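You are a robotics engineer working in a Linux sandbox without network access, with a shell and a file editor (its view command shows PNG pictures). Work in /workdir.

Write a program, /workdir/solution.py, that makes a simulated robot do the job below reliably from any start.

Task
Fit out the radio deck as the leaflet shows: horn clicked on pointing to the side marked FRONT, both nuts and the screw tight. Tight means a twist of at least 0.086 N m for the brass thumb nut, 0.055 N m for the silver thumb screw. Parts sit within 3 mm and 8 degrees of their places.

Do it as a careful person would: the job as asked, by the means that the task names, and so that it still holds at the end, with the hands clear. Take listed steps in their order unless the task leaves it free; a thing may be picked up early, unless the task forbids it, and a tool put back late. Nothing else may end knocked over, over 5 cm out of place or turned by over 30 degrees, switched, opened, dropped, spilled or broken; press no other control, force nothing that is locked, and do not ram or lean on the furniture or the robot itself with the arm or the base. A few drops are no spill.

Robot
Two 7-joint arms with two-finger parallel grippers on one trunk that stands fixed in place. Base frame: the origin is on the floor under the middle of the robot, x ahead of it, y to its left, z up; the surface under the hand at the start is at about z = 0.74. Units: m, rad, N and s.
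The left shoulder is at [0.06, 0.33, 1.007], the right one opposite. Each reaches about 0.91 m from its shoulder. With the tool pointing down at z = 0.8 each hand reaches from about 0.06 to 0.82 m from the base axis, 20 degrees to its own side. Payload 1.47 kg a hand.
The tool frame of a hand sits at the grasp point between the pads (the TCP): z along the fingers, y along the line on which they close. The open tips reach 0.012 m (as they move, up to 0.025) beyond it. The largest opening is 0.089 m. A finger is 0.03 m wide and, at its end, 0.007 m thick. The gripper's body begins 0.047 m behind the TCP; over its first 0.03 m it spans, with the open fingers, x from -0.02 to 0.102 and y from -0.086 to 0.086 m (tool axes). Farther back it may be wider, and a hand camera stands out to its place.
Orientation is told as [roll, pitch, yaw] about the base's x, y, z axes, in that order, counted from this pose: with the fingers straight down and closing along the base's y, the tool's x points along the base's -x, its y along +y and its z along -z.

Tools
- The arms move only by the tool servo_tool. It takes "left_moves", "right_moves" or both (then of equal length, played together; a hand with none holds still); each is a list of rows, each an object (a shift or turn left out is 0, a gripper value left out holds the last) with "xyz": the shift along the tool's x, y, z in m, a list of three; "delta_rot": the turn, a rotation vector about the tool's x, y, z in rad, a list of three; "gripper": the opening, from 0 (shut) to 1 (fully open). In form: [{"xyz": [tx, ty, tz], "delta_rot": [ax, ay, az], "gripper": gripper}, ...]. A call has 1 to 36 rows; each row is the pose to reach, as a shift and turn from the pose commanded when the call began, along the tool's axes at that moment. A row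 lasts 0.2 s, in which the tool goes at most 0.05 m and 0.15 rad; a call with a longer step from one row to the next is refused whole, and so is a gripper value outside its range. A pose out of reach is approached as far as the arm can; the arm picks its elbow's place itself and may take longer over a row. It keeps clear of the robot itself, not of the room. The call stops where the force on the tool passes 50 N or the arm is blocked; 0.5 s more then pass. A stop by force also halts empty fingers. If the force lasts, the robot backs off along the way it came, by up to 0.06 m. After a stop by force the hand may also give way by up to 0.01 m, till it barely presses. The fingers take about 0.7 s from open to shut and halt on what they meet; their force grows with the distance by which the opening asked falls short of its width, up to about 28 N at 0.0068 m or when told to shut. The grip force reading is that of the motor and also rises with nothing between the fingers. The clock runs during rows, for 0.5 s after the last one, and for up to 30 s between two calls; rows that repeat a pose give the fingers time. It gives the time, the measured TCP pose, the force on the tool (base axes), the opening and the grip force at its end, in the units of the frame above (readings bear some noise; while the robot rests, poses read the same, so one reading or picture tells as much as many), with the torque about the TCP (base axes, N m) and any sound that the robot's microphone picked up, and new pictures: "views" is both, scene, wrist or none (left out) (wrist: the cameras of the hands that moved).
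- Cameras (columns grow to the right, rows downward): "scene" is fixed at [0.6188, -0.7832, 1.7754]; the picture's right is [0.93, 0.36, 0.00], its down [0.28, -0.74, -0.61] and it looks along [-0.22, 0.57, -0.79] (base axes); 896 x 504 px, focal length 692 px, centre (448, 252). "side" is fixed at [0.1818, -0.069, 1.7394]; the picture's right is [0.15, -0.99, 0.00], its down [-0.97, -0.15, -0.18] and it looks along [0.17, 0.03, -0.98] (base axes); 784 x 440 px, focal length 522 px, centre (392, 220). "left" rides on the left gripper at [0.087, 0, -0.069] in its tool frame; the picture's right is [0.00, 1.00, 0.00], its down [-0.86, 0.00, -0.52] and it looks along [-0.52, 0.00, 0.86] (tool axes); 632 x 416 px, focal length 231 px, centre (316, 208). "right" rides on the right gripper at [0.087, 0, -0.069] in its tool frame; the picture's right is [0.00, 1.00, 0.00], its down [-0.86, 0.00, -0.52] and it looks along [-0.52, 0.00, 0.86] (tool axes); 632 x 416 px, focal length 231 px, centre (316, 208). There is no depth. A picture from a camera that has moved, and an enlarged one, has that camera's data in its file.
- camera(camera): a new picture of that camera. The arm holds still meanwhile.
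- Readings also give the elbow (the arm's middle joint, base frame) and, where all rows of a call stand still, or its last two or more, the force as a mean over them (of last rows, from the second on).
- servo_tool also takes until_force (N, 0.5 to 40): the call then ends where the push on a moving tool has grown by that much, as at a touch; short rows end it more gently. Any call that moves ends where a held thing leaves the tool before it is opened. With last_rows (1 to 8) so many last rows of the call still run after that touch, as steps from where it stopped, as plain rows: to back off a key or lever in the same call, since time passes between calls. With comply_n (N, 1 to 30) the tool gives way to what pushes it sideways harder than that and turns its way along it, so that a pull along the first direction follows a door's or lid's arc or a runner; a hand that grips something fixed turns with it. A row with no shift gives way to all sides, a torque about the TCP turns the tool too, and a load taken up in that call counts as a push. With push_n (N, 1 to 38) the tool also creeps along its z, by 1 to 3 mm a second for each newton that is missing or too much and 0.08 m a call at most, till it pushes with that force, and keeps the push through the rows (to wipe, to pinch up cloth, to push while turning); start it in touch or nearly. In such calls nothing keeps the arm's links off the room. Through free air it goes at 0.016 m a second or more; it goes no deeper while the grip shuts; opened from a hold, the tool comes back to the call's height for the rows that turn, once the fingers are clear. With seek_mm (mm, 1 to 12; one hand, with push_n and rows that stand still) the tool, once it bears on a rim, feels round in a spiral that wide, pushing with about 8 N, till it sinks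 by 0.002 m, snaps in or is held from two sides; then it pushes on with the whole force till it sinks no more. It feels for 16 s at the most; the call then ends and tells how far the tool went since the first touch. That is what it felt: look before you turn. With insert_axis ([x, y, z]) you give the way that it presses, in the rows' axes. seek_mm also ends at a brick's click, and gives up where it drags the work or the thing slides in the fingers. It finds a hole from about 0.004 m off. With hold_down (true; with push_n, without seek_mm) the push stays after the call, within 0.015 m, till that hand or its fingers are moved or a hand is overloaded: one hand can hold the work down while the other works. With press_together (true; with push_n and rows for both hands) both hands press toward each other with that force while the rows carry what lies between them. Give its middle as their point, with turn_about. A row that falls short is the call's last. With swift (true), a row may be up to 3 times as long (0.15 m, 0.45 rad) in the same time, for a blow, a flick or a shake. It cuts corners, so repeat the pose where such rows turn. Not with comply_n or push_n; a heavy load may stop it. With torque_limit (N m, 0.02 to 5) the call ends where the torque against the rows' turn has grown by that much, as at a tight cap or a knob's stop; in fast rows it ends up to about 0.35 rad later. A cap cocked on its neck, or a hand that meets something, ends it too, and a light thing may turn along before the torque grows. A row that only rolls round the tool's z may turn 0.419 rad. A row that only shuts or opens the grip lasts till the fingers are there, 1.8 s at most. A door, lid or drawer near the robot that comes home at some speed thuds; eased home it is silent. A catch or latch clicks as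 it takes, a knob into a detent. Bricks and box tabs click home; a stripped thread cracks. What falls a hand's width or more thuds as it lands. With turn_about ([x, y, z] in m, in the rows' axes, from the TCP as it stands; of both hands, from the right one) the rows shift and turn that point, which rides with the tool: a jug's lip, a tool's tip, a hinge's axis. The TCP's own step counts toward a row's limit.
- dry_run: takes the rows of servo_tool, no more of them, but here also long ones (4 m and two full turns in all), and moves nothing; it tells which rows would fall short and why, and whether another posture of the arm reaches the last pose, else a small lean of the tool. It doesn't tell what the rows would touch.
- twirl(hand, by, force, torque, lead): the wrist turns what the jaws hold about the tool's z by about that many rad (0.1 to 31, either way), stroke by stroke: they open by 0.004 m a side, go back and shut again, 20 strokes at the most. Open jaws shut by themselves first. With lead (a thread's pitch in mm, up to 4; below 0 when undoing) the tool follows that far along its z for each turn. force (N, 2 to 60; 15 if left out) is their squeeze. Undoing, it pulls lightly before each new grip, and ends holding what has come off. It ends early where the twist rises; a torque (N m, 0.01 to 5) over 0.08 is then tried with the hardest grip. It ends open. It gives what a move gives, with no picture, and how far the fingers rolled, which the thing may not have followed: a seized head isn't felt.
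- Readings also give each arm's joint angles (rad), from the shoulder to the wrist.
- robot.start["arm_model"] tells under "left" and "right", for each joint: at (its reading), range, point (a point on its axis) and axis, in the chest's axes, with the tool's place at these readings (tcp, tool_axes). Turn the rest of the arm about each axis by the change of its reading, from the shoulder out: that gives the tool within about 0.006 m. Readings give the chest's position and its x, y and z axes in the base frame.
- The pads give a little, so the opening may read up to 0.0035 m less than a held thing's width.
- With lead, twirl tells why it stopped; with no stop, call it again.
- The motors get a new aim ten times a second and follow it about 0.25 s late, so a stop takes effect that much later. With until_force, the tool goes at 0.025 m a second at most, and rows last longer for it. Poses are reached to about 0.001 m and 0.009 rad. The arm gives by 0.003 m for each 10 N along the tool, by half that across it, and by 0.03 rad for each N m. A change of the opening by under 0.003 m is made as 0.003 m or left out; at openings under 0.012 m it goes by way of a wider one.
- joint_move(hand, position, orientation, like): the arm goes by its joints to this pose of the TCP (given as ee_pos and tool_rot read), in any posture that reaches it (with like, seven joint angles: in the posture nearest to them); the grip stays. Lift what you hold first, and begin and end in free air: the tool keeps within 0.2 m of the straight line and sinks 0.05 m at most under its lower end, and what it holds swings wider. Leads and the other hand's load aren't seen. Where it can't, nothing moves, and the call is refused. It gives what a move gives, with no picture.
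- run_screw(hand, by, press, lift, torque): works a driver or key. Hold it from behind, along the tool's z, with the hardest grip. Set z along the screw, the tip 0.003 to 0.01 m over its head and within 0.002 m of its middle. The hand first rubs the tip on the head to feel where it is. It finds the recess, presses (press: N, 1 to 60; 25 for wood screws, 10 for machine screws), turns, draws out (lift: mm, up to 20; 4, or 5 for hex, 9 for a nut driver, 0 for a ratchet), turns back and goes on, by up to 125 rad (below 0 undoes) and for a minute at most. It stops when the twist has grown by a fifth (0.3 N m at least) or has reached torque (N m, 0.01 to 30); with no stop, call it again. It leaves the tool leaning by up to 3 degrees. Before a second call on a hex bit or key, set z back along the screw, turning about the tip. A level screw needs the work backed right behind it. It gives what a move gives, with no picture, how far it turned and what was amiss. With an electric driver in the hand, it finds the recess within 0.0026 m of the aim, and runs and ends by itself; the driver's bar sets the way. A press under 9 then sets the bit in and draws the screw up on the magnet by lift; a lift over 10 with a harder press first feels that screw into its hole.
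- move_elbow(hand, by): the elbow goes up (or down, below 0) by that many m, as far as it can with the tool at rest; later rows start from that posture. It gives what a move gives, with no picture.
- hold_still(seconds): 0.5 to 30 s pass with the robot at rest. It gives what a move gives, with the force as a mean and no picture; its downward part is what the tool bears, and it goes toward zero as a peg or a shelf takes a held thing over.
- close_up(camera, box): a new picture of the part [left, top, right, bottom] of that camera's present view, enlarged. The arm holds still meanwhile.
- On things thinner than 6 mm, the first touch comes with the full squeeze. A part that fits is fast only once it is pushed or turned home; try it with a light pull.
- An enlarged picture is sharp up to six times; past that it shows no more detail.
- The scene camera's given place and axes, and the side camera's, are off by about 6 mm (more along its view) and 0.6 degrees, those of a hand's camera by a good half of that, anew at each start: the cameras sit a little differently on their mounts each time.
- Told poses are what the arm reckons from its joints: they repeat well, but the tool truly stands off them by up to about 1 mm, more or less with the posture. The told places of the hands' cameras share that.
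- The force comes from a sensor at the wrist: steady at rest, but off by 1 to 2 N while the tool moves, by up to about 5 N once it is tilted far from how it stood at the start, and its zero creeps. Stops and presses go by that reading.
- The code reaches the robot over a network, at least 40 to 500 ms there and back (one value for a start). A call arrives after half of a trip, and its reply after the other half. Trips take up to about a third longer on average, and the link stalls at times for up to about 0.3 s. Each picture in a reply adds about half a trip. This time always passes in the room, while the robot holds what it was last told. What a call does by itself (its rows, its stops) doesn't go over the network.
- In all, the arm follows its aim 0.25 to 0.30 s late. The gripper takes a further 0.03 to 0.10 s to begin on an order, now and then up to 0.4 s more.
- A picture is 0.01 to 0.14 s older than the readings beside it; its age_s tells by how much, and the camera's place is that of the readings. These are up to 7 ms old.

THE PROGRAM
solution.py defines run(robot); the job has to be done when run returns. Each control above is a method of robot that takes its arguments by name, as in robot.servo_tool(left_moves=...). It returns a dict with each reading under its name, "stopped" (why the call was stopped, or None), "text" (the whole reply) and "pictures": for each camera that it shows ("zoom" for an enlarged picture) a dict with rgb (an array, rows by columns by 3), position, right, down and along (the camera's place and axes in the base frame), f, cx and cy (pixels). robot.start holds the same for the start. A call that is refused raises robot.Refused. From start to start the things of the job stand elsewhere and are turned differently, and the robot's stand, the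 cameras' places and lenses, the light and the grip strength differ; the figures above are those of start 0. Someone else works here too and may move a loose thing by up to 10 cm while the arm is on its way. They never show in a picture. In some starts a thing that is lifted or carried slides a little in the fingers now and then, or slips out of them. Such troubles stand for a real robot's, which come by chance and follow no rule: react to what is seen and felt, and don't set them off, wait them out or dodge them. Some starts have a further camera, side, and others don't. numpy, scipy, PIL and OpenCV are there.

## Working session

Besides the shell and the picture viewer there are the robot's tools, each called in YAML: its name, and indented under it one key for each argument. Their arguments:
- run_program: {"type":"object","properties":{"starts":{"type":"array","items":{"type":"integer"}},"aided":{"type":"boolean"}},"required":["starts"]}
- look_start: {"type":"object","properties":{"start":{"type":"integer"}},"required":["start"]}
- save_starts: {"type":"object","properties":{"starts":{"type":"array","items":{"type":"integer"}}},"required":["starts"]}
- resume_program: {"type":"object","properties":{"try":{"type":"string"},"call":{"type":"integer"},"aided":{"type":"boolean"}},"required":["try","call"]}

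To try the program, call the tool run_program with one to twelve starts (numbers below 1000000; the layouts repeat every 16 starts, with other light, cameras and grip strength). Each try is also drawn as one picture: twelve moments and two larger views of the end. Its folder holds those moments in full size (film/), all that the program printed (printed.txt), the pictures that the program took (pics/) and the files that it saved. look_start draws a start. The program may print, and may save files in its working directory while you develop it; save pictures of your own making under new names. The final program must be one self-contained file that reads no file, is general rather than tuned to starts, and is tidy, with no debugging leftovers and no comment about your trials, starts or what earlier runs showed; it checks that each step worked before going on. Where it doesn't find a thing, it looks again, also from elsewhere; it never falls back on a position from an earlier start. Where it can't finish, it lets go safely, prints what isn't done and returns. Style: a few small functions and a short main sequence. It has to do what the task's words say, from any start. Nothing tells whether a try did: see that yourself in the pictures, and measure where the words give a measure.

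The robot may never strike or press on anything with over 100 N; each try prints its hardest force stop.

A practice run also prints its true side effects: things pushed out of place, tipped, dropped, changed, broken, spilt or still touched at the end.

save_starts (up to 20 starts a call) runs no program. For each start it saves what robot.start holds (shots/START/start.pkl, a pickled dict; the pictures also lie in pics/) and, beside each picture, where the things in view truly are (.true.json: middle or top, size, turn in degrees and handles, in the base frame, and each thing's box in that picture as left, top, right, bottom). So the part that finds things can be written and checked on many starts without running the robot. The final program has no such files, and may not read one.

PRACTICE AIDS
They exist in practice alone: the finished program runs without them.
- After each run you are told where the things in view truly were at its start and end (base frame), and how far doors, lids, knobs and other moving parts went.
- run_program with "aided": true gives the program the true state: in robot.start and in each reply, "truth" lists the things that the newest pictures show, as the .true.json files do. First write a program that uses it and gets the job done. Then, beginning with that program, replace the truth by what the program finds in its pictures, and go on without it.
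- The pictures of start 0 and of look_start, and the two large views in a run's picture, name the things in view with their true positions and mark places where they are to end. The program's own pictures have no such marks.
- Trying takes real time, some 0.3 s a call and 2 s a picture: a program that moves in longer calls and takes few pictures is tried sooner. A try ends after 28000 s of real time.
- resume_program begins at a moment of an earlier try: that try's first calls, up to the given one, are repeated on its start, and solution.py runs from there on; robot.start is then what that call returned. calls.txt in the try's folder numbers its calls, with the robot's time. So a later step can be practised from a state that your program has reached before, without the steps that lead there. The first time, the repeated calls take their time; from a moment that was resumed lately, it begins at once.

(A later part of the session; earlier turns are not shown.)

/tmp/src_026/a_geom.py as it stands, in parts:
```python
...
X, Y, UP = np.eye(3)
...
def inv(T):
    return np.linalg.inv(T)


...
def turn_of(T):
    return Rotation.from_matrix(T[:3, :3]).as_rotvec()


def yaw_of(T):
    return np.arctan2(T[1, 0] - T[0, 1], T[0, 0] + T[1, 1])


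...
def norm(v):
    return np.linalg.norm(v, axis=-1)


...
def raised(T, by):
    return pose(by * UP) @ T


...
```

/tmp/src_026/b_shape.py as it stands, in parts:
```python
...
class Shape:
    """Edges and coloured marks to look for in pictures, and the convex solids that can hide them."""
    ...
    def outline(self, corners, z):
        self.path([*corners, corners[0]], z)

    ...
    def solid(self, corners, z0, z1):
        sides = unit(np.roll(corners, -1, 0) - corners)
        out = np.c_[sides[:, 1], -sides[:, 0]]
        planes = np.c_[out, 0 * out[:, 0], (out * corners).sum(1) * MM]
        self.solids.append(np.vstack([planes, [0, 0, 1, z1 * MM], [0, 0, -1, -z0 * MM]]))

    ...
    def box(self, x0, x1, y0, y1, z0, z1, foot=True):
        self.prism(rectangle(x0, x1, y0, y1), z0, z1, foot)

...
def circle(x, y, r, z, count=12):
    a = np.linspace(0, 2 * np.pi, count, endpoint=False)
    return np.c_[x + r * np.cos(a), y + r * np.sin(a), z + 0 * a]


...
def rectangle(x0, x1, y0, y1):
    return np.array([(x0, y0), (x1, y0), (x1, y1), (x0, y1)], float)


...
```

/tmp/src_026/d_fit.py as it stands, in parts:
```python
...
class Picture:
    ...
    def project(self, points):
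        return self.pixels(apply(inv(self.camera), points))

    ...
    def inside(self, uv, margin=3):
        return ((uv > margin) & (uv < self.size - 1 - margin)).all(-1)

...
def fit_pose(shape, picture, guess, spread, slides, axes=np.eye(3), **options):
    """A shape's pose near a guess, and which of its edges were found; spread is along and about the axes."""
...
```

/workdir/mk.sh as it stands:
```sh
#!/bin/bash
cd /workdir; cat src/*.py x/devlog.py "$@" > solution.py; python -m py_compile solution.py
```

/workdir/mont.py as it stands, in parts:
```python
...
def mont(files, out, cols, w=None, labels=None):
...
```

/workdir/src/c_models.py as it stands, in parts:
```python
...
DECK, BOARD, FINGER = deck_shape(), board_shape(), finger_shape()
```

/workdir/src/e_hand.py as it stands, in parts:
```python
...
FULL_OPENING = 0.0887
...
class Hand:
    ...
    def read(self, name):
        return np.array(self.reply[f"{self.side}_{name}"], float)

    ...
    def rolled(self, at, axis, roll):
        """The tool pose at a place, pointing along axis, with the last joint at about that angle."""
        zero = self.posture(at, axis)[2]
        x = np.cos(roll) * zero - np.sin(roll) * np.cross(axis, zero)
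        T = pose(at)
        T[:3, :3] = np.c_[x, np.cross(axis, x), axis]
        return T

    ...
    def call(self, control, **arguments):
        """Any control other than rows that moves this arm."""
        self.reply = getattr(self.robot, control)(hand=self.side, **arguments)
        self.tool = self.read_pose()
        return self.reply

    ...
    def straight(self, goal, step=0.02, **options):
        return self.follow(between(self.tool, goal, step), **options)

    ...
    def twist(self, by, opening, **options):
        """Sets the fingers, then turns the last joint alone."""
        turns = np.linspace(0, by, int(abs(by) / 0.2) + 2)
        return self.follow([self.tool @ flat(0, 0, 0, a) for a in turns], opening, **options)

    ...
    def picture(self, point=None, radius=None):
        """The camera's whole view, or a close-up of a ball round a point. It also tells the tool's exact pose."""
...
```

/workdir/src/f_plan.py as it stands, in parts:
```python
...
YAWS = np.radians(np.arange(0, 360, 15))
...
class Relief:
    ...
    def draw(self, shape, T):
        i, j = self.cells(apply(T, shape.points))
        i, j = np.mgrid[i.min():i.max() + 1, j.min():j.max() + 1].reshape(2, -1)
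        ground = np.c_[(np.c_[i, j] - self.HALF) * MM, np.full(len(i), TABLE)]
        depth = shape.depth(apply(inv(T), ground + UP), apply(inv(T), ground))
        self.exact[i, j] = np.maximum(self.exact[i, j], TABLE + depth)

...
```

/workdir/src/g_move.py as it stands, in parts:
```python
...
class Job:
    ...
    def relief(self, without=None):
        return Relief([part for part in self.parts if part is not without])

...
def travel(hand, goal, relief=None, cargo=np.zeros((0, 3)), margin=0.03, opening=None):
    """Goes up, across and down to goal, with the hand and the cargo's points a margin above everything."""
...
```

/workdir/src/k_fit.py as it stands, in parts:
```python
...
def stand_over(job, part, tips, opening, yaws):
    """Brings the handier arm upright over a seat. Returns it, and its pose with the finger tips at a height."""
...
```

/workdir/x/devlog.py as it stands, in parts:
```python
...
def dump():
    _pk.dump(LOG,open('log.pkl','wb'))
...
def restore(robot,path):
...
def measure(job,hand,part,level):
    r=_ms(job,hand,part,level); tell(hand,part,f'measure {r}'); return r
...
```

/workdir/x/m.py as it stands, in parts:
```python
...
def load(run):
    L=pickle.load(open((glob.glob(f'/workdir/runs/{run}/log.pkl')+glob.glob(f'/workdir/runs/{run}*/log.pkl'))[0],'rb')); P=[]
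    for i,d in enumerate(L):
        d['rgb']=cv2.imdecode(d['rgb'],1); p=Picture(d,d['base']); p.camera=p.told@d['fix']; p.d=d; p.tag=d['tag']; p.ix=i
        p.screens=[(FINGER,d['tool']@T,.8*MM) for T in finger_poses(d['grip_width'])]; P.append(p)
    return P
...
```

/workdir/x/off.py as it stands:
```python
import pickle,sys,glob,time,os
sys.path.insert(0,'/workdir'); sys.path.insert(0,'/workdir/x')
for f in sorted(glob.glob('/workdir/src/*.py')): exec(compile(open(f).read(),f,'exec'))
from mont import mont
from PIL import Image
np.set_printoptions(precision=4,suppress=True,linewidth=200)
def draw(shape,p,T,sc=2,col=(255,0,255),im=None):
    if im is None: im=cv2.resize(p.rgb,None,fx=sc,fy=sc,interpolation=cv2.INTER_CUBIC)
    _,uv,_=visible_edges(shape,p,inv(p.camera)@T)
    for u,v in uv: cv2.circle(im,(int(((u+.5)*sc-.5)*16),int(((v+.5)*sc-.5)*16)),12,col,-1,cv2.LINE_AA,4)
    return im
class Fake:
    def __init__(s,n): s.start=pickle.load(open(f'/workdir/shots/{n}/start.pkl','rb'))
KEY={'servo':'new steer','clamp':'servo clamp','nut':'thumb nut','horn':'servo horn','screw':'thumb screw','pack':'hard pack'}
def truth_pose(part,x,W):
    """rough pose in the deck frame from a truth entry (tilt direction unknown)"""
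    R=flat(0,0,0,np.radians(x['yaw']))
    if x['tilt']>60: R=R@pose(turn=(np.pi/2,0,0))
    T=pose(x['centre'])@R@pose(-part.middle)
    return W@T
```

View /workdir/v/a.png

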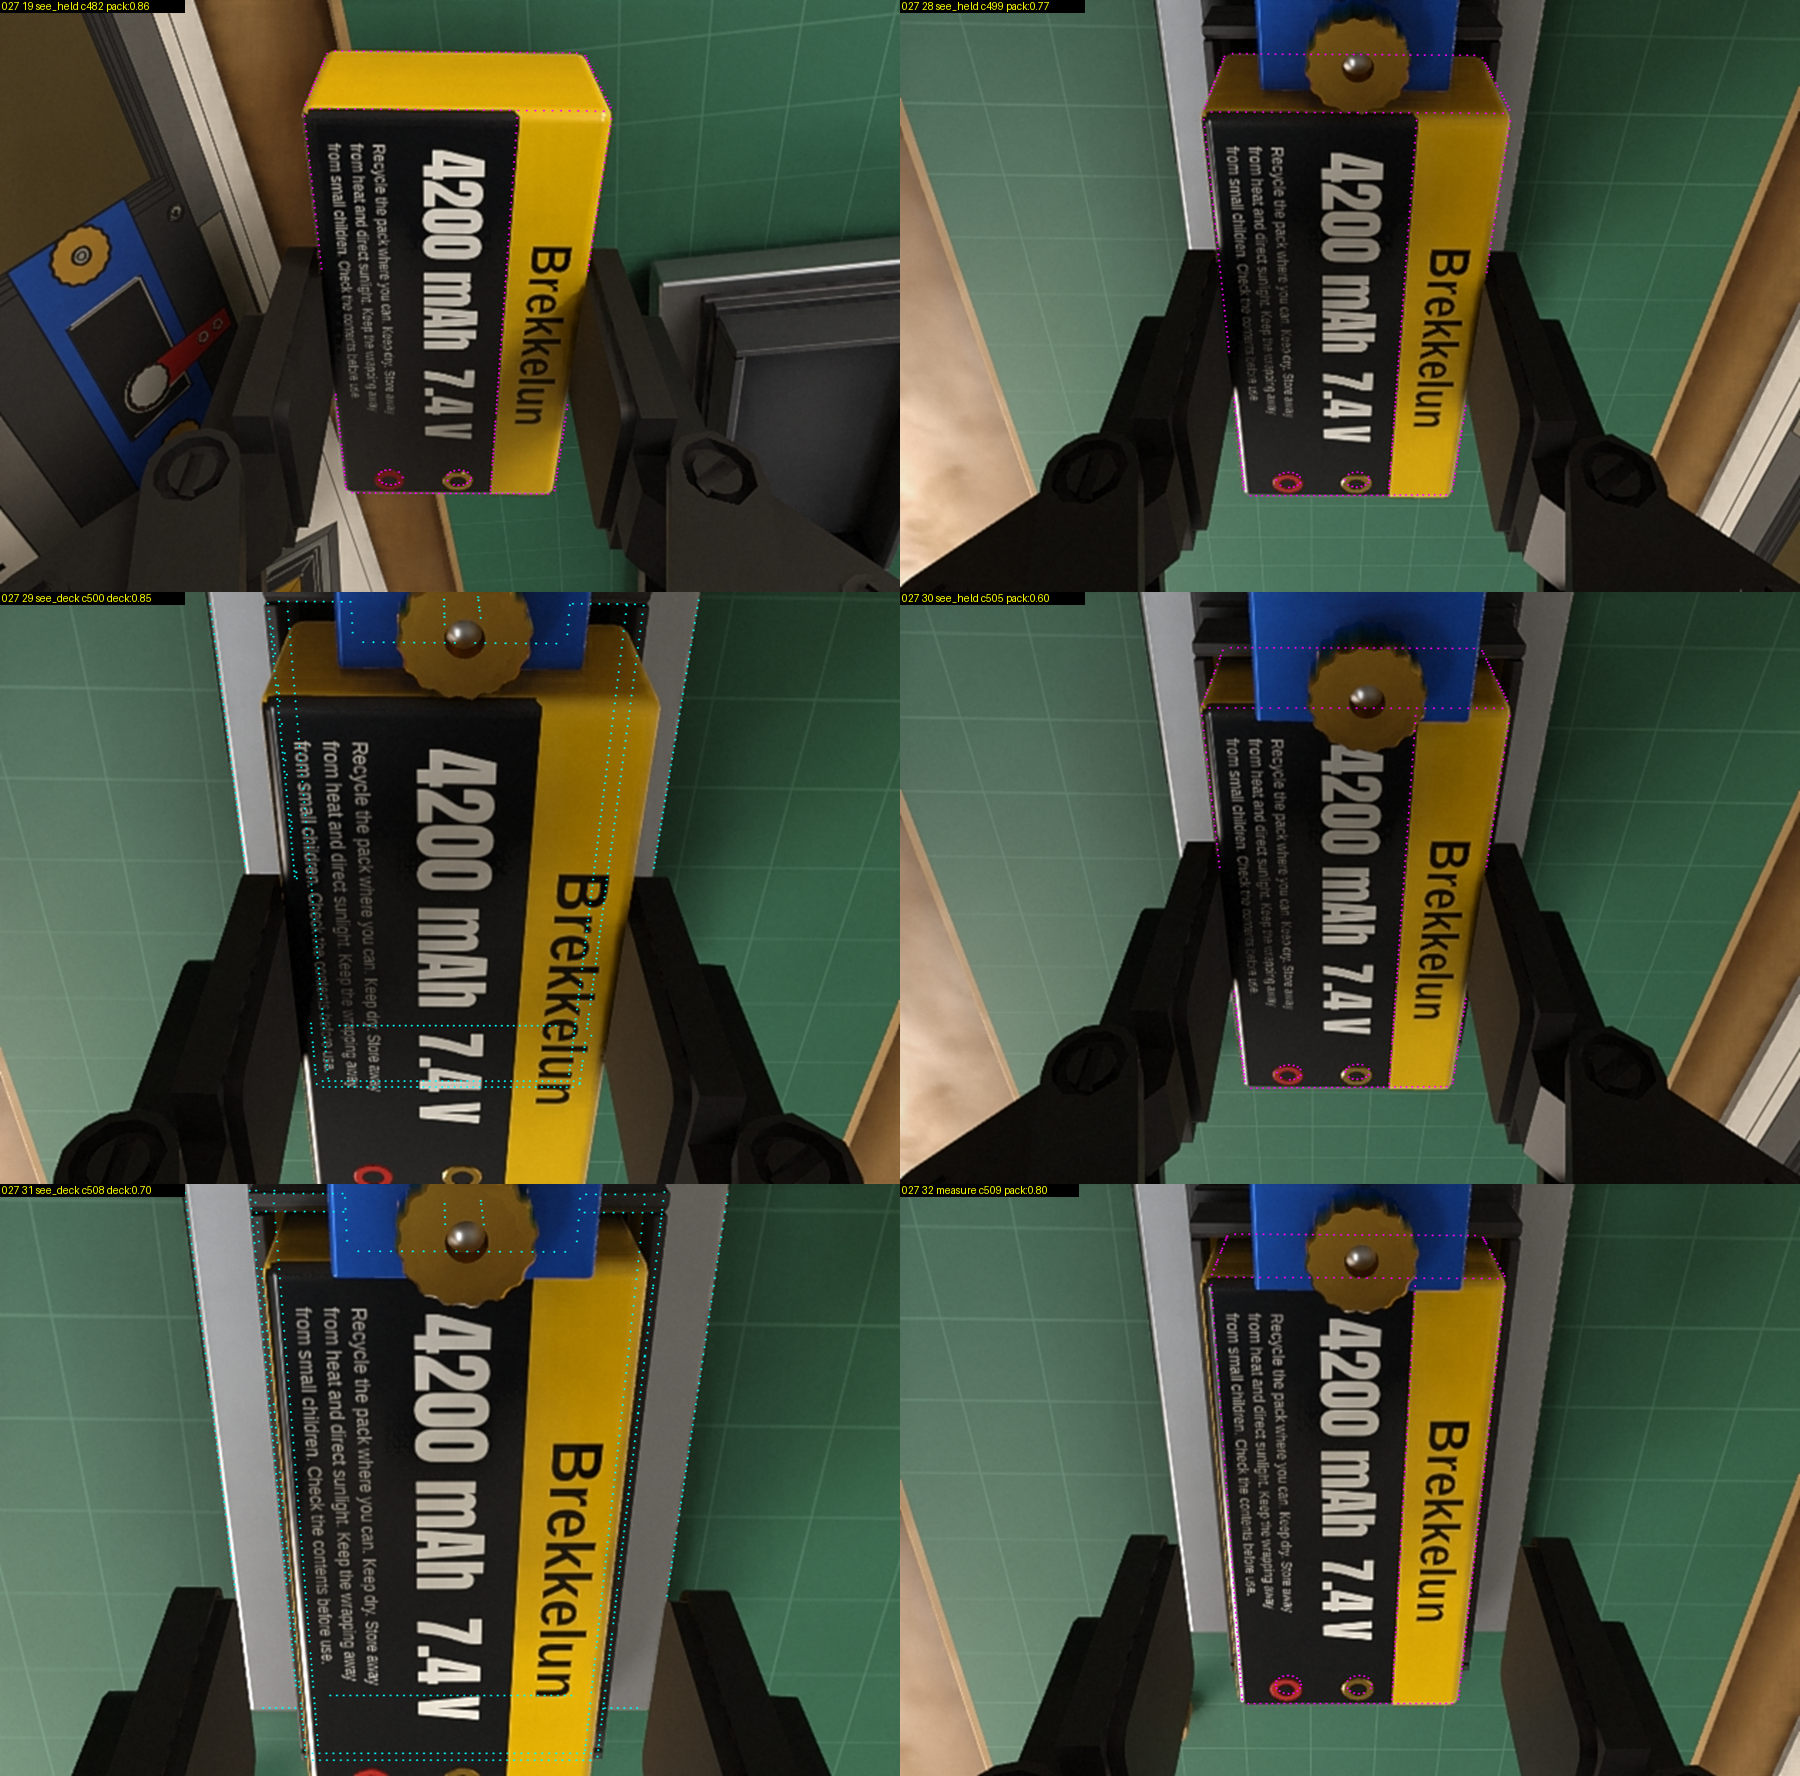

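```bash
cd /workdir; python x/m.py 014 list | cut -c1-600; cat > x/t6.py <<'EOF'
exec(open('x/m.py').read().split("if __name__")[0])
ims=[];lab=[]
def crop(p,c,r):
    uv=p.project(np.array(c)); s=r*p.f/norm(np.array(c)-p.camera[:3,3]); 
    k=450/s; M=np.array([[k,0,450-k*uv[0]],[0,k,330-k*uv[1]]]); im=cv2.warpAffine(p.rgb,M,(900,660),flags=cv2.INTER_CUBIC)
    im=(255*(im/255.)**.55).astype(np.uint8)
    for z,col in ((14.3,(255,0,255)),(17.5,(0,255,0)),(28.5,(0,255,255))):
        s=Shape(2.); s.outline(rectangle(-6.65,94.1,-24.3,24.3),z)
        for u in p.project(s.points)@M[:,:2].T+M[:,2]: cv2.circle(im,(int(u[0]*16),int(u[1]*16)),14,col,-1,cv2.LINE_AA,4)
    return Image.fromarray(im)
for run,ix in [a.split(':') for a in sys.argv[1:]]:
    p=load(run)[int(ix)]; ims.append(crop(p,(.045,0,.02),.07)); lab.append(run+' '+ix)
mont(ims,'v/a.png',2,900,labels=lab)
EOF
python - <<'EOF'
exec(open('/workdir/x/m.py').read().split("if __name__")[0])
for run in ('014','027'):
  for p in load(run):
    c=np.array([[-.006,-.024,.014],[.094,.024,.014],[-.006,.024,.014],[.094,-.024,.014]]); uv=p.project(c)
    if p.inside(uv).sum()>=2 and p.ix>3: print(run,p.ix,p.tag,p.inside(uv).astype(int),(p.camera[:3,3]*1e3).round(),round(p.f/norm(p.camera[:3,3]-c.mean(0))/1e3,1))
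EOF
```

```text
0:fit_fingers 1:find_deck 2:find_deck 3:calibrate 4:fit_fingers 5:calibrate 6:fit_fingers 7:calibrate 8:calibrate 9:calibrate 10:fit_fingers 11:calibrate 12:fit_fingers 13:calibrate 14:calibrate 15:search 16:recognise 17:recognise 18:recognise 19:recognise 20:recognise 21:recognise 22:recognise 23:recognise 24:recognise 25:recognise 26:recognise 27:recognise 28:search 29:recognise 30:recognise 31:recognise 32:recognise 33:see_held 34:see_held 35:see_deck 36:see_held 37:see_deck 38:see_held 39:see_deck 40:see_held 41:see_deck 42:see_held 43:see_deck 44:see_held 45:see_deck 46:inspect 47:recogni
014 4 fit_fingers [1 1 1 1] [-133.   11.  180.] 2.1
014 5 calibrate [1 0 1 0] [-138.   10.  188.] 2.8
014 7 calibrate [1 0 1 0] [-44.  91. 188.] 3.4
014 9 calibrate [1 0 1 0] [-26. -84. 180.] 3.4
014 13 calibrate [1 0 1 0] [-54.  85. 179.] 3.2
014 14 calibrate [1 0 1 0] [-134.    5.  179.] 2.8
014 15 search [1 1 1 1] [-165.  -41.  360.] 0.9
014 16 recognise [1 1 1 1] [-165.  -41.  360.] 1.3
014 21 recognise [1 0 0 1] [-165.  -41.  360.] 3.4
014 28 search [1 1 1 1] [165. -38. 368.] 1.0
014 29 recognise [0 1 1 0] [165. -38. 368.] 1.8
014 34 see_held [1 1 1 1] [-160.    0.  151.] 3.1
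014 35 see_deck [1 1 1 1] [-160.   -1.  151.] 2.5
014 36 see_held [1 1 1 1] [-162.   -3.  150.] 3.1
014 37 see_deck [1 1 1 1] [-161.   -2.  150.] 2.6
014 38 see_held [1 1 1 1] [-161.   -3.  144.] 3.1
014 39 see_deck [1 1 1 1] [-161.   -3.  144.] 2.6
014 40 see_held [1 1 1 1] [-161.   -3.  145.] 3.1
014 41 see_deck [1 1 1 1] [-161.   -3.  145.] 2.5
014 42 see_held [1 1 1 1] [-159.   -3.  146.] 3.1
014 43 see_deck [1 1 1 1] [-159.   -3.  146.] 2.6
014 44 see_held [1 1 1 1] [-160.   -3.  114.] 3.3
014 45 see_deck [1 0 1 1] [-169.   -3.  153.] 2.7
014 46 inspect [1 0 1 0] [-170.   -3.  153.] 3.7
014 59 search [1 1 1 1] [-166.  -41.  360.] 0.9
014 64 see_deck [1 0 1 0] [ 48.  60. 161.] 3.3
014 66 see_deck [1 0 1 0] [ 48.  61. 160.] 3.4
014 68 see_deck [1 0 1 0] [ 48.  61. 151.] 3.4
014 70 see_deck [1 0 1 0] [ 47.  62. 153.] 3.4
014 72 see_deck [1 0 1 0] [ 49.  61. 152.] 3.4
014 74 run [1 1 1 0] [-83. -48. 149.] 4.3
014 75 run [1 1 1 0] [-82. -48. 148.] 4.3
014 77 see_deck [1 0 1 0] [ 66.  32. 169.] 3.7
014 81 see_held [1 0 1 0] [-174.   21.  167.] 5.2
014 82 see_deck [1 1 1 1] [-174.   21.  167.] 2.1
014 83 see_held [1 0 1 0] [-173.   21.  167.] 5.2
014 84 see_deck [1 0 1 0] [-173.   21.  167.] 2.2
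014 85 see_held [1 0 1 0] [-174.   22.  160.] 5.3
014 86 see_deck [1 1 1 0] [-174.   22.  160.] 2.1
014 87 see_held [1 0 1 0] [-174.   22.  155.] 5.3
014 88 run [1 0 1 0] [-163.   49.  155.] 3.5
014 89 see_deck [1 1 1 0] [-164.   49.  176.] 2.4
027 5 see_deck [1 0 1 0] [-46.  -2. 209.] 2.7
027 7 see_deck [1 0 1 0] [-44.   1. 206.] 2.7
027 9 see_deck [1 0 1 0] [-45.   1. 207.] 2.7
027 13 see_deck [1 0 1 1] [-123.   64.  190.] 2.5
027 14 see_deck [1 0 1 1] [-125.   64.  189.] 2.7
027 16 see_deck [1 0 1 1] [-125.   64.  189.] 2.7
027 18 recognise [1 1 1 1] [215.  80. 142.] 1.8
027 19 see_held [1 1 1 0] [218.  78. 140.] 2.0
027 20 see_held [1 1 1 1] [-49.  -3. 151.] 2.8
027 21 see_deck [0 1 0 1] [-49.  -3. 152.] 3.6
027 22 see_held [0 1 0 1] [-48.  -2. 153.] 2.8
027 23 see_deck [0 1 0 1] [-48.  -2. 153.] 3.8
027 24 see_held [1 1 1 1] [-49.  -3. 146.] 2.9
027 25 see_deck [0 1 0 1] [-49.  -4. 146.] 3.7
027 26 see_held [1 1 1 1] [-49.  -3. 146.] 2.9
027 27 see_deck [0 1 0 1] [-49.  -3. 146.] 3.7
027 28 see_held [1 1 1 1] [-48.  -3. 147.] 2.9
027 29 see_deck [0 1 0 1] [-48.  -3. 147.] 3.7
027 30 see_held [1 1 1 1] [-49.  -3. 132.] 3.1
027 31 see_deck [0 1 0 1] [-49.  -3. 161.] 4.1
027 32 measure [1 1 1 1] [-49.  -3. 161.] 3.3
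```

```bash
cd /workdir; python x/t6.py 014:74 014:2 014:28 027:19 014:7 014:77
```

```text
(no output)
```

View /workdir/v/a.png

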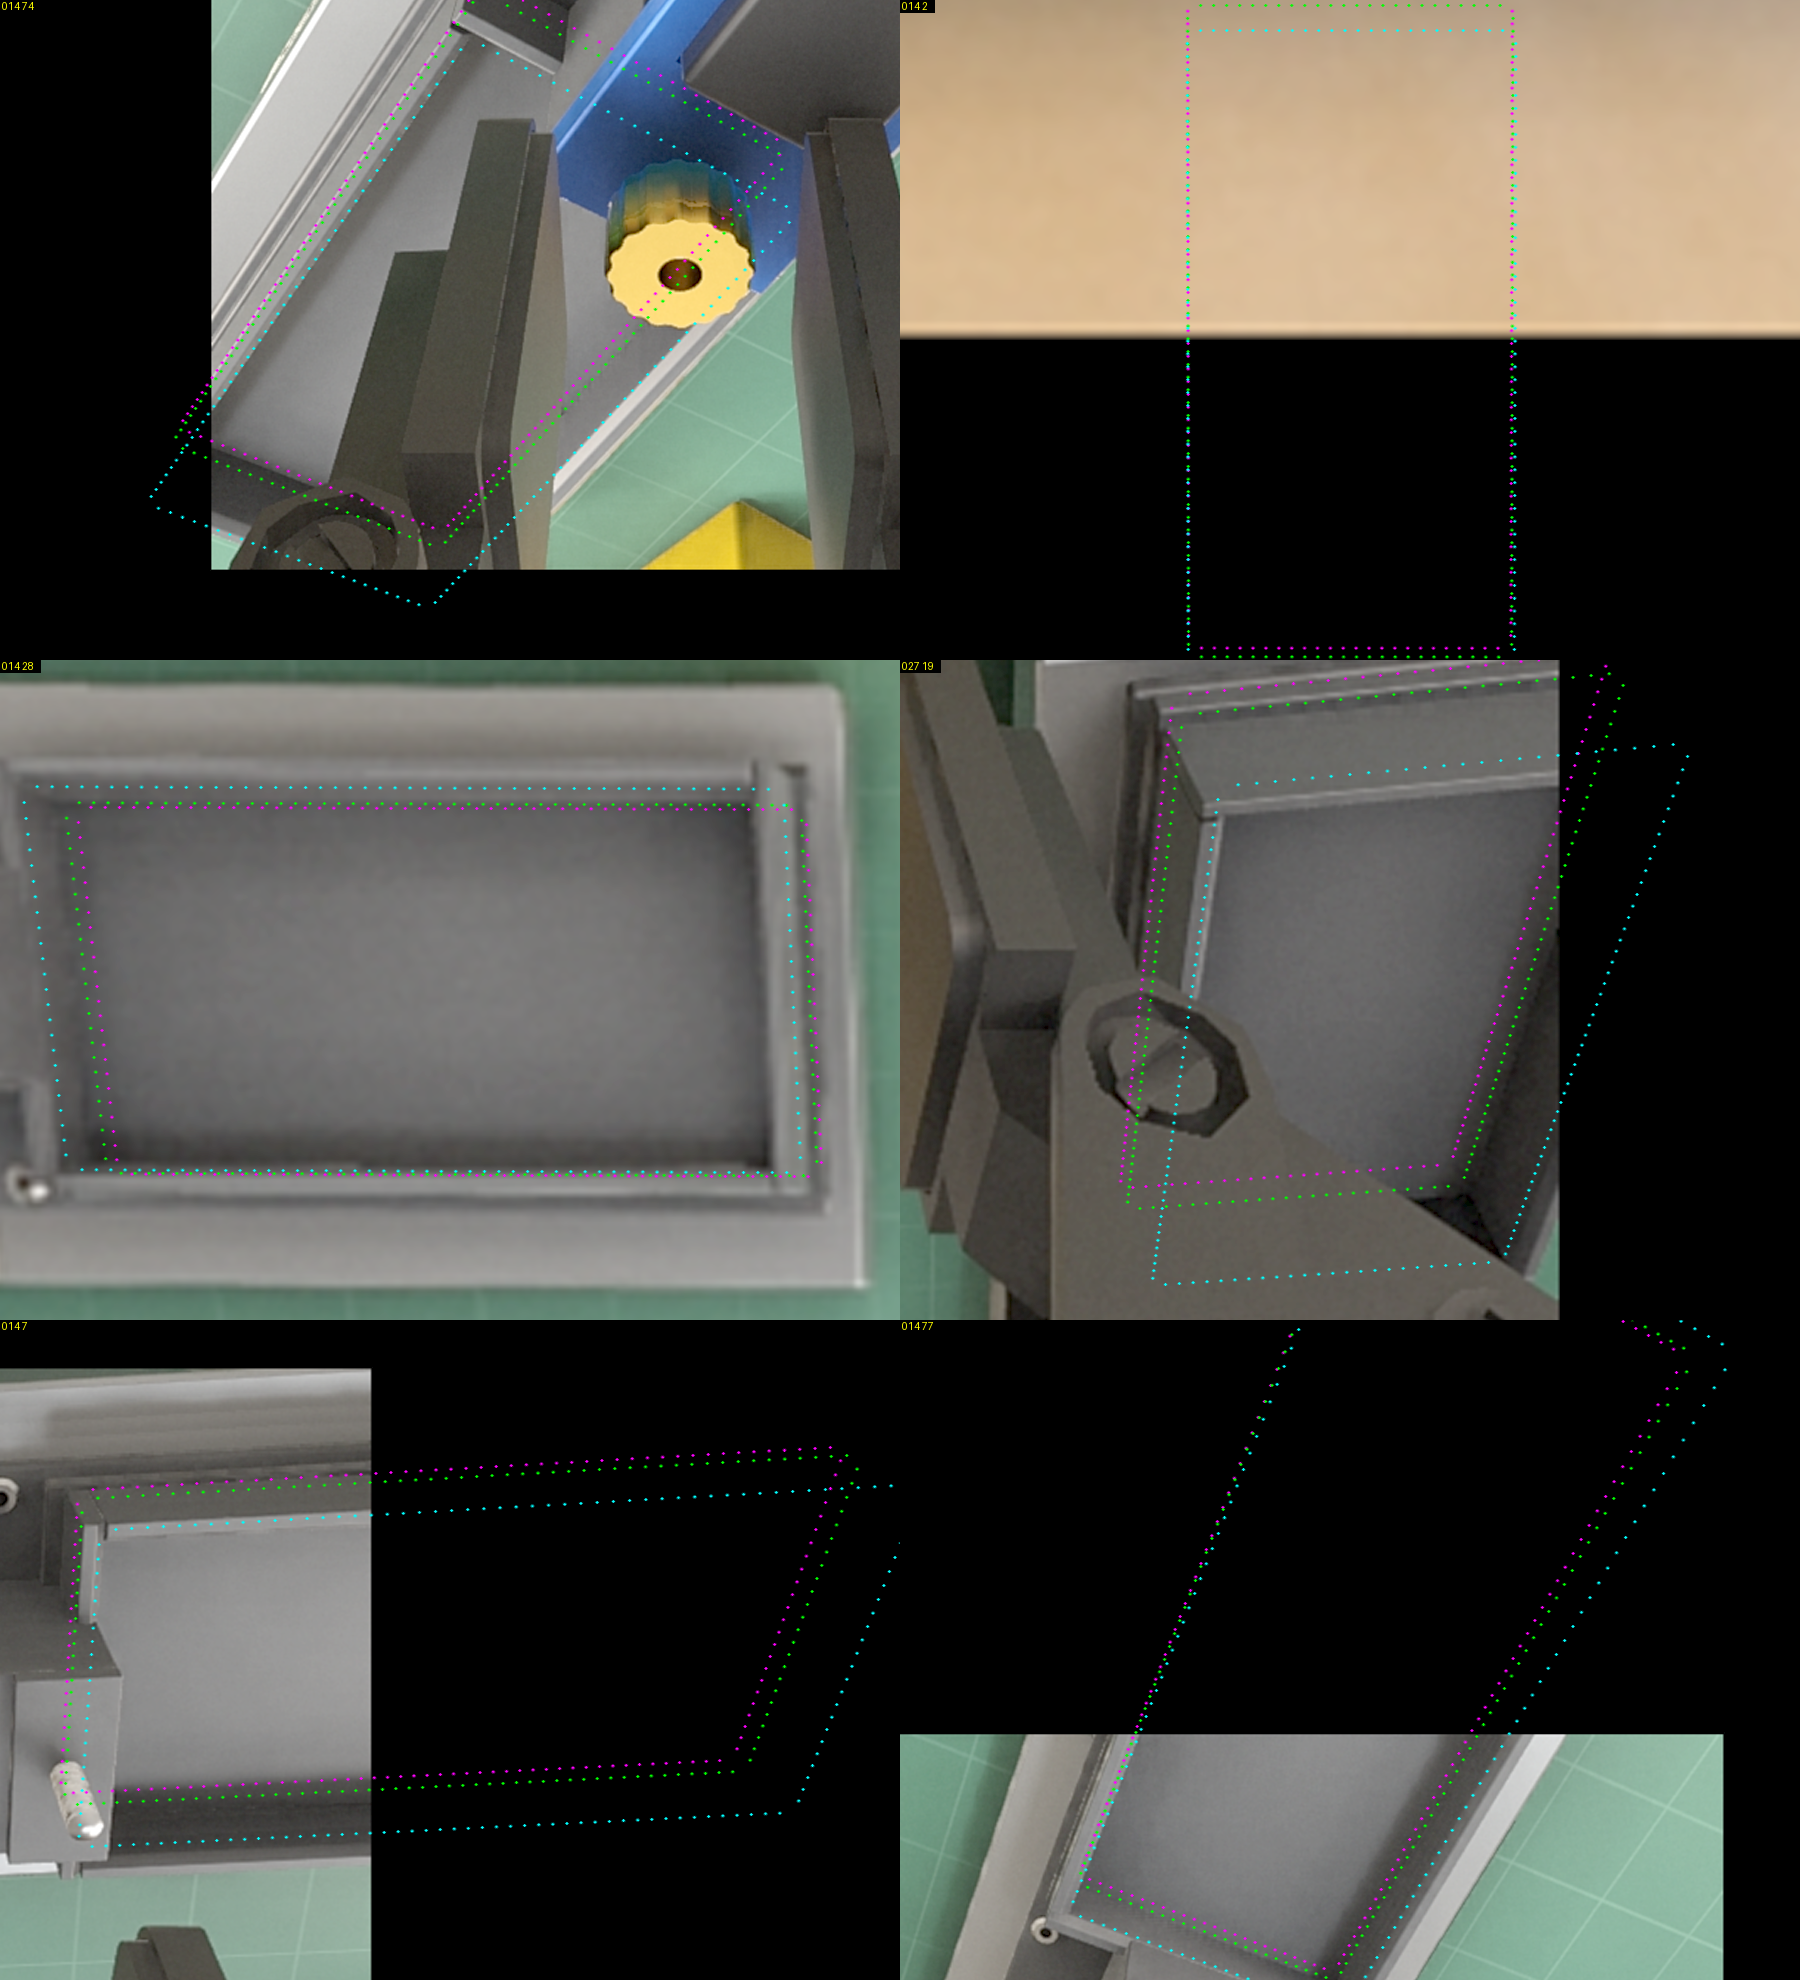

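```bash
cd /workdir; cat > x/e10.py <<'EOF'
def run(robot):
    job=restore(robot,'027_start0/snap_screw.pkl'); hand=job.hand
    try:
        rel=job.relief(); c=np.array([.043,0,.022])
        for roll in (-2.3,-1.2,0,1.2,2.3):
            travel(hand,hand.rolled(c+.07*UP,-UP,roll),rel,opening=FULL_OPENING); hand.picture(c,.06,tag='tray'); hand.picture(c*(0,1,1),.1,tag='wide')
        for k,tips,yaws,ts in ((5,.0655,YAWS,(.07,.09,.11,.14,.18,.25,.4)),(3,.0543,(0,np.pi),(.12,.15,.2,.3,.45))):
            part=job.parts[k]; op=part.widths[0]+.005
            hand,stand=stand_over(job,part,tips,op,yaws); hand.straight(stand,.003,until_force=5)
            for t in ts:
                hand.twist(-.3-yaw_of(inv(stand)@hand.tool),op); a=hand.tool
                r=hand.call('twirl',by=.6,force=30,torque=t); print(part.name,t,'yaw after',round(yaw_of(inv(stand)@hand.tool),2),'grip',hand.read('grip_force'))
            hand.twist(-yaw_of(inv(stand)@hand.tool),op); hand.straight(raised(stand,.022))
            measure(job,hand,part,part.home); measure(job,hand,job.parts[4],.0563)
    finally: dump()
EOF
./mk.sh x/e10.py
```

```text
(no output)
```

resume_program:
  try: "027_start0"
  call: 472
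  aided: true

```text
start 0: the program ran to its end; ended at 1089 s after 73 calls; force stops 0; side effects: none; picture: runs/028_start0/film.png
truly, at the start (base frame, m): new steering servo middle [0.325, -0.147, 0.766], turned -177.0 degrees; blue servo clamp middle [0.505, 0.166, 0.76], turned -90.0 degrees; yellow hard pack middle [0.55, -0.174, 0.762], turned 82.0 degrees; brass thumb nut middle [0.415, 0.22, 0.754], turned -90.0 degrees; brass thumb nut middle [0.414, 0.149, 0.754], turned 91.0 degrees; red servo horn middle [0.511, 0.085, 0.754], turned -90.0 degrees; silver thumb screw middle [0.398, -0.248, 0.756], turned 48.0 degrees; radio deck middle [0.46, -0.05, 0.778], turned -90.0 degrees; green parts board middle [0.46, -0.05, 0.749], turned -90.0 degrees; yellow tool chest middle [0.455, 0.365, 0.764], turned -90.0 degrees; radio deck leaflet middle [0.697, -0.101, 0.873], turned -90.0 degrees; beige tent roll middle [0.362, 0.37, 0.761], turned -90.0 degrees; white cool box lid middle [0.535, 0.38, 0.757], turned -90.0 degrees; red fire extinguisher middle [0.46, 0.435, 0.774], turned -90.0 degrees; green jerry can middle [0.375, 0.448, 0.774], turned -90.0 degrees
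truly, at the end (base frame, m): new steering servo middle [0.458, -0.001, 0.788], turned -90.0 degrees; blue servo clamp middle [0.459, -0.001, 0.797], turned -90.0 degrees; yellow hard pack middle [0.551, -0.174, 0.762], turned 82.0 degrees; brass thumb nut middle [0.459, -0.036, 0.804], turned -107.0 degrees; brass thumb nut middle [0.458, 0.034, 0.804], turned 88.0 degrees; red servo horn middle [0.447, 0.009, 0.81], turned -90.0 degrees; silver thumb screw middle [0.458, 0.009, 0.817], turned -76.0 degrees; radio deck middle [0.459, -0.049, 0.778], turned -89.0 degrees; green parts board middle [0.461, -0.05, 0.749], turned -90.0 degrees; red jerry can middle [0.375, 0.5, 0.774], turned -90.0 degrees; green jerry can middle [0.375, 0.448, 0.774], turned -90.0 degrees; radio deck leaflet middle [0.697, -0.101, 0.873], turned -90.0 degrees; white gas bottle middle [0.46, 0.498, 0.772], turned -90.0 degrees; red fire extinguisher middle [0.46, 0.435, 0.774], turned -90.0 degrees; beige tent roll middle [0.362, 0.37, 0.761], turned -90.0 degrees; yellow tool chest middle [0.455, 0.365, 0.764], turned -90.0 degrees
 for
screw 0.09 yaw after 0.0 grip 0.0
    twirl [510] t 988.8 tool [-58.1  -0.   90.9] F [0.3 0.7 0. ] T [-0.09  0.06 -0.04] w 0.0187 fingers rolled: 0.157 | strokes: 2 | stopped: the twist at the wrist rose to the torque asked for
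screw 0.11 yaw after 0.06 grip 0.0
    twirl [512] t 997.2 tool [-58.1   0.1  90.9] F [ 0.4  0.7 -0.1] T [-0.09  0.07 -0.04] w 0.0192 fingers rolled: 0.593 | strokes: 1
screw 0.14 yaw after 0.3 grip 0.1
    twirl [514] t 1005.1 tool [-58.1   0.2  90.8] F [ 0.2  0.7 -0.3] T [-0.11  0.04 -0.04] w 0.0192 fingers rolled: 0.593 | strokes: 1
screw 0.18 yaw after 0.3 grip 0.0
    twirl [516] t 1013.6 tool [-58.1   0.1  90.8] F [ 0.2  0.8 -0.2] T [-0.12  0.02 -0.04] w 0.0192 fingers rolled: 0.593 | strokes: 1
screw 0.25 yaw after 0.3 grip 0.0
    twirl [518] t 1020.8 tool [-58.   -0.1  90.8] F [ 0.1  0.5 -0.2] T [-0.07  0.02 -0.05] w 0.0192 fingers rolled: 0.593 | strokes: 1
screw 0.4 yaw after 0.3 grip 0.0
measure True [522] screw est [-58.01  -0.02  57.01] r[ -0.    0.2 -75.2] | true-est [-0.8  1.   0.3] yaw 13 tilt 0
measure True [524] horn est [-57.86  -0.16  56.02] r[ 0.   0.2 -1.1] | true-est [-1.7  0.9  0.2] yaw -1 tilt 0
    until_force [529] t 1031.5 tool [-83.1  -0.4  78.5] F [ 0.3  0.8 -0.2] T [-0.12  0.05 -0.04] w 0.0192 
    twirl [531] t 1044.3 tool [-82.9  -0.2  79.4] F [ 0.1  0.6 -0.3] T [-0.08  0.02 -0.04] w 0.0227 fingers rolled: 0.017 | strokes: 2 | stopped: the twist at the wrist rose to the torque asked for
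second nut 0.12 yaw after -0.24 grip 0.0
    twirl [533] t 1056.3 tool [-82.8  -0.3  79.3] F [ 0.   0.6 -0.2] T [-0.08  0.01 -0.04] w 0.0227 fingers rolled: 0.017 | strokes: 2 | stopped: the twist at the wrist rose to the torque asked for
second nut 0.15 yaw after -0.19 grip 0.0
    twirl [535] t 1070.5 tool [-83.4  -0.3  79.4] F [0.3 0.7 0.1] T [-0.11  0.05 -0.05] w 0.0227 fingers rolled: 0.593 | strokes: 2
second nut 0.2 yaw after 0.28 grip 0.0
    twirl [537] t 1078.2 tool [-83.1  -0.4  79.5] F [ 0.   0.6 -0.3] T [-0.09  0.01 -0.04] w 0.0227 fingers rolled: 0.593 | strokes: 1
second nut 0.3 yaw after 0.3 grip 0.0
    twirl [539] t 1085.5 tool [-83.2  -0.5  79.7] F [ 0.   0.8 -0.3] T [-0.11  0.01 -0.04] w 0.0227 fingers rolled: 0.593 | strokes: 1
second nut 0.45 yaw after 0.3 grip 0.0
measure True [543] second nut est [-83.39   0.16  49.56] r[ 0.1  0.  75.1] | true-est [-0.4  0.7 -0.3] yaw 177 tilt 0
measure True [545] horn est [-58.07   0.21  56.  ] r[ 0.   0.  -0.6] | true-est [-0.9  0.2 -0.1] yaw -1 tilt 0
```

```bash
cd /workdir; cut -c1-260 runs/028_start0/printed.txt | head -24
```

```text
    until_force [504] t 950.5 tool [-57.7  -0.   90.7] F [ 0.2  0.3 -0.3] T [-0.04  0.02 -0.03] w 0.0175 
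    twirl [506] t 963.0 tool [-57.9  -0.3  90.9] F [0.2 0.3 0.1] T [-0.05  0.04 -0.03] w 0.0192 fingers rolled: 0.017 | strokes: 2 | stopped: the twist at the wrist rose to the torque asked for
screw 0.07 yaw after -0.23 grip 0.1
    twirl [508] t 975.7 tool [-58.   -0.1  90.9] F [ 0.1  0.4 -0.2] T [-0.06  0.03 -0.03] w 0.0192 fingers rolled: 0.262 | strokes: 2 | stopped: the twist at the wrist rose to the torque asked for
screw 0.09 yaw after 0.0 grip 0.0
    twirl [510] t 988.8 tool [-58.1  -0.   90.9] F [0.3 0.7 0. ] T [-0.09  0.06 -0.04] w 0.0187 fingers rolled: 0.157 | strokes: 2 | stopped: the twist at the wrist rose to the torque asked for
screw 0.11 yaw after 0.06 grip 0.0
    twirl [512] t 997.2 tool [-58.1   0.1  90.9] F [ 0.4  0.7 -0.1] T [-0.09  0.07 -0.04] w 0.0192 fingers rolled: 0.593 | strokes: 1
screw 0.14 yaw after 0.3 grip 0.1
    twirl [514] t 1005.1 tool [-58.1   0.2  90.8] F [ 0.2  0.7 -0.3] T [-0.11  0.04 -0.04] w 0.0192 fingers rolled: 0.593 | strokes: 1
screw 0.18 yaw after 0.3 grip 0.0
    twirl [516] t 1013.6 tool [-58.1   0.1  90.8] F [ 0.2  0.8 -0.2] T [-0.12  0.02 -0.04] w 0.0192 fingers rolled: 0.593 | strokes: 1
screw 0.25 yaw after 0.3 grip 0.0
    twirl [518] t 1020.8 tool [-58.   -0.1  90.8] F [ 0.1  0.5 -0.2] T [-0.07  0.02 -0.05] w 0.0192 fingers rolled: 0.593 | strokes: 1
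screw 0.4 yaw after 0.3 grip 0.0
measure True [522] screw est [-58.01  -0.02  57.01] r[ -0.    0.2 -75.2] | true-est [-0.8  1.   0.3] yaw 13 tilt 0
measure True [524] horn est [-57.86  -0.16  56.02] r[ 0.   0.2 -1.1] | true-est [-1.7  0.9  0.2] yaw -1 tilt 0
    until_force [529] t 1031.5 tool [-83.1  -0.4  78.5] F [ 0.3  0.8 -0.2] T [-0.12  0.05 -0.04] w 0.0192 
    twirl [531] t 1044.3 tool [-82.9  -0.2  79.4] F [ 0.1  0.6 -0.3] T [-0.08  0.02 -0.04] w 0.0227 fingers rolled: 0.017 | strokes: 2 | stopped: the twist at the wrist rose to the torque asked for
second nut 0.12 yaw after -0.24 grip 0.0
    twirl [533] t 1056.3 tool [-82.8  -0.3  79.3] F [ 0.   0.6 -0.2] T [-0.08  0.01 -0.04] w 0.0227 fingers rolled: 0.017 | strokes: 2 | stopped: the twist at the wrist rose to the torque asked for
second nut 0.15 yaw after -0.19 grip 0.0
    twirl [535] t 1070.5 tool [-83.4  -0.3  79.4] F [0.3 0.7 0.1] T [-0.11  0.05 -0.05] w 0.0227 fingers rolled: 0.593 | strokes: 2
second nut 0.2 yaw after 0.28 grip 0.0
```

```bash
cd /workdir; cat > x/t6.py <<'EOF'
exec(open('x/m.py').read().split("if __name__")[0])
P=[p for p in load('028') if p.tag in('tray',)]
def tray(v):
    x0,x1,hy,t,top,floor,bx0,bx1,by,bz=v
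    s=Shape(1.3)
    s.box(-100, 100, -40, 40, 2, 11.1, foot=False)
    s.box(-96.1, bx1, -by, by, 11.1, bz, foot=False)
    s.box(x0-t,x0,-hy-t,hy+t,bz,top,foot=False); s.box(x1,x1+t,-hy-t,hy+t,bz,top,foot=False)
    for d in(-1,1): s.box(x0-t,x1+t,*sorted((d*hy,d*(hy+t))),bz,top,foot=False)
    s.solid(rectangle(x0,x1,-hy,hy),bz,floor); s.outline(rectangle(x0,x1,-hy,hy),floor)
    for d in (-1, 1):
        s.box(*sorted((-48 + d * 28.4, -48 + d * 41.15)), -13.55, 13.55, 14.3, 44.2, foot=False)
    return s
v=[-6.4,90.6,24.3,2.2,29.3,17.5,0,93.5,29.9,14.3]
if len(sys.argv)>1: v=eval(sys.argv[1])
s=tray(v); ims=[]
for p in P:
    D,f=fit_pose(DECK,p,np.eye(4),(0.002, 0.002, 0.0005, 0.001, 0.001, 0.01), (4, 2)); print(D[:3,3]*1e3,turn_of(D),f.mean())
    p.rgb=(255*(p.rgb/255.)**.55).astype(np.uint8)
    ims.append(Image.fromarray(draw(s,p,np.eye(4))))
mont(ims[:4],'v/a.png',2,1000)
EOF
python x/t6.py
```

```text
[-0.1237 -0.1769  0.5359] [ 0.0002 -0.0002 -0.0001] 0.6417604912998977
[-0.0009 -0.1427  0.5131] [0.0001 0.0001 0.0001] 0.6363636363636364
[-0.7422 -0.2982  0.0122] [0.0002 0.0001 0.0005] 0.6762208067940552
[-0.2963 -0.3982  0.2545] [ 0.0001  0.0001 -0.0011] 0.7178571428571429
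[-0.8583  0.0173  0.0379] [0.0003 0.     0.    ] 0.7608695652173914
```

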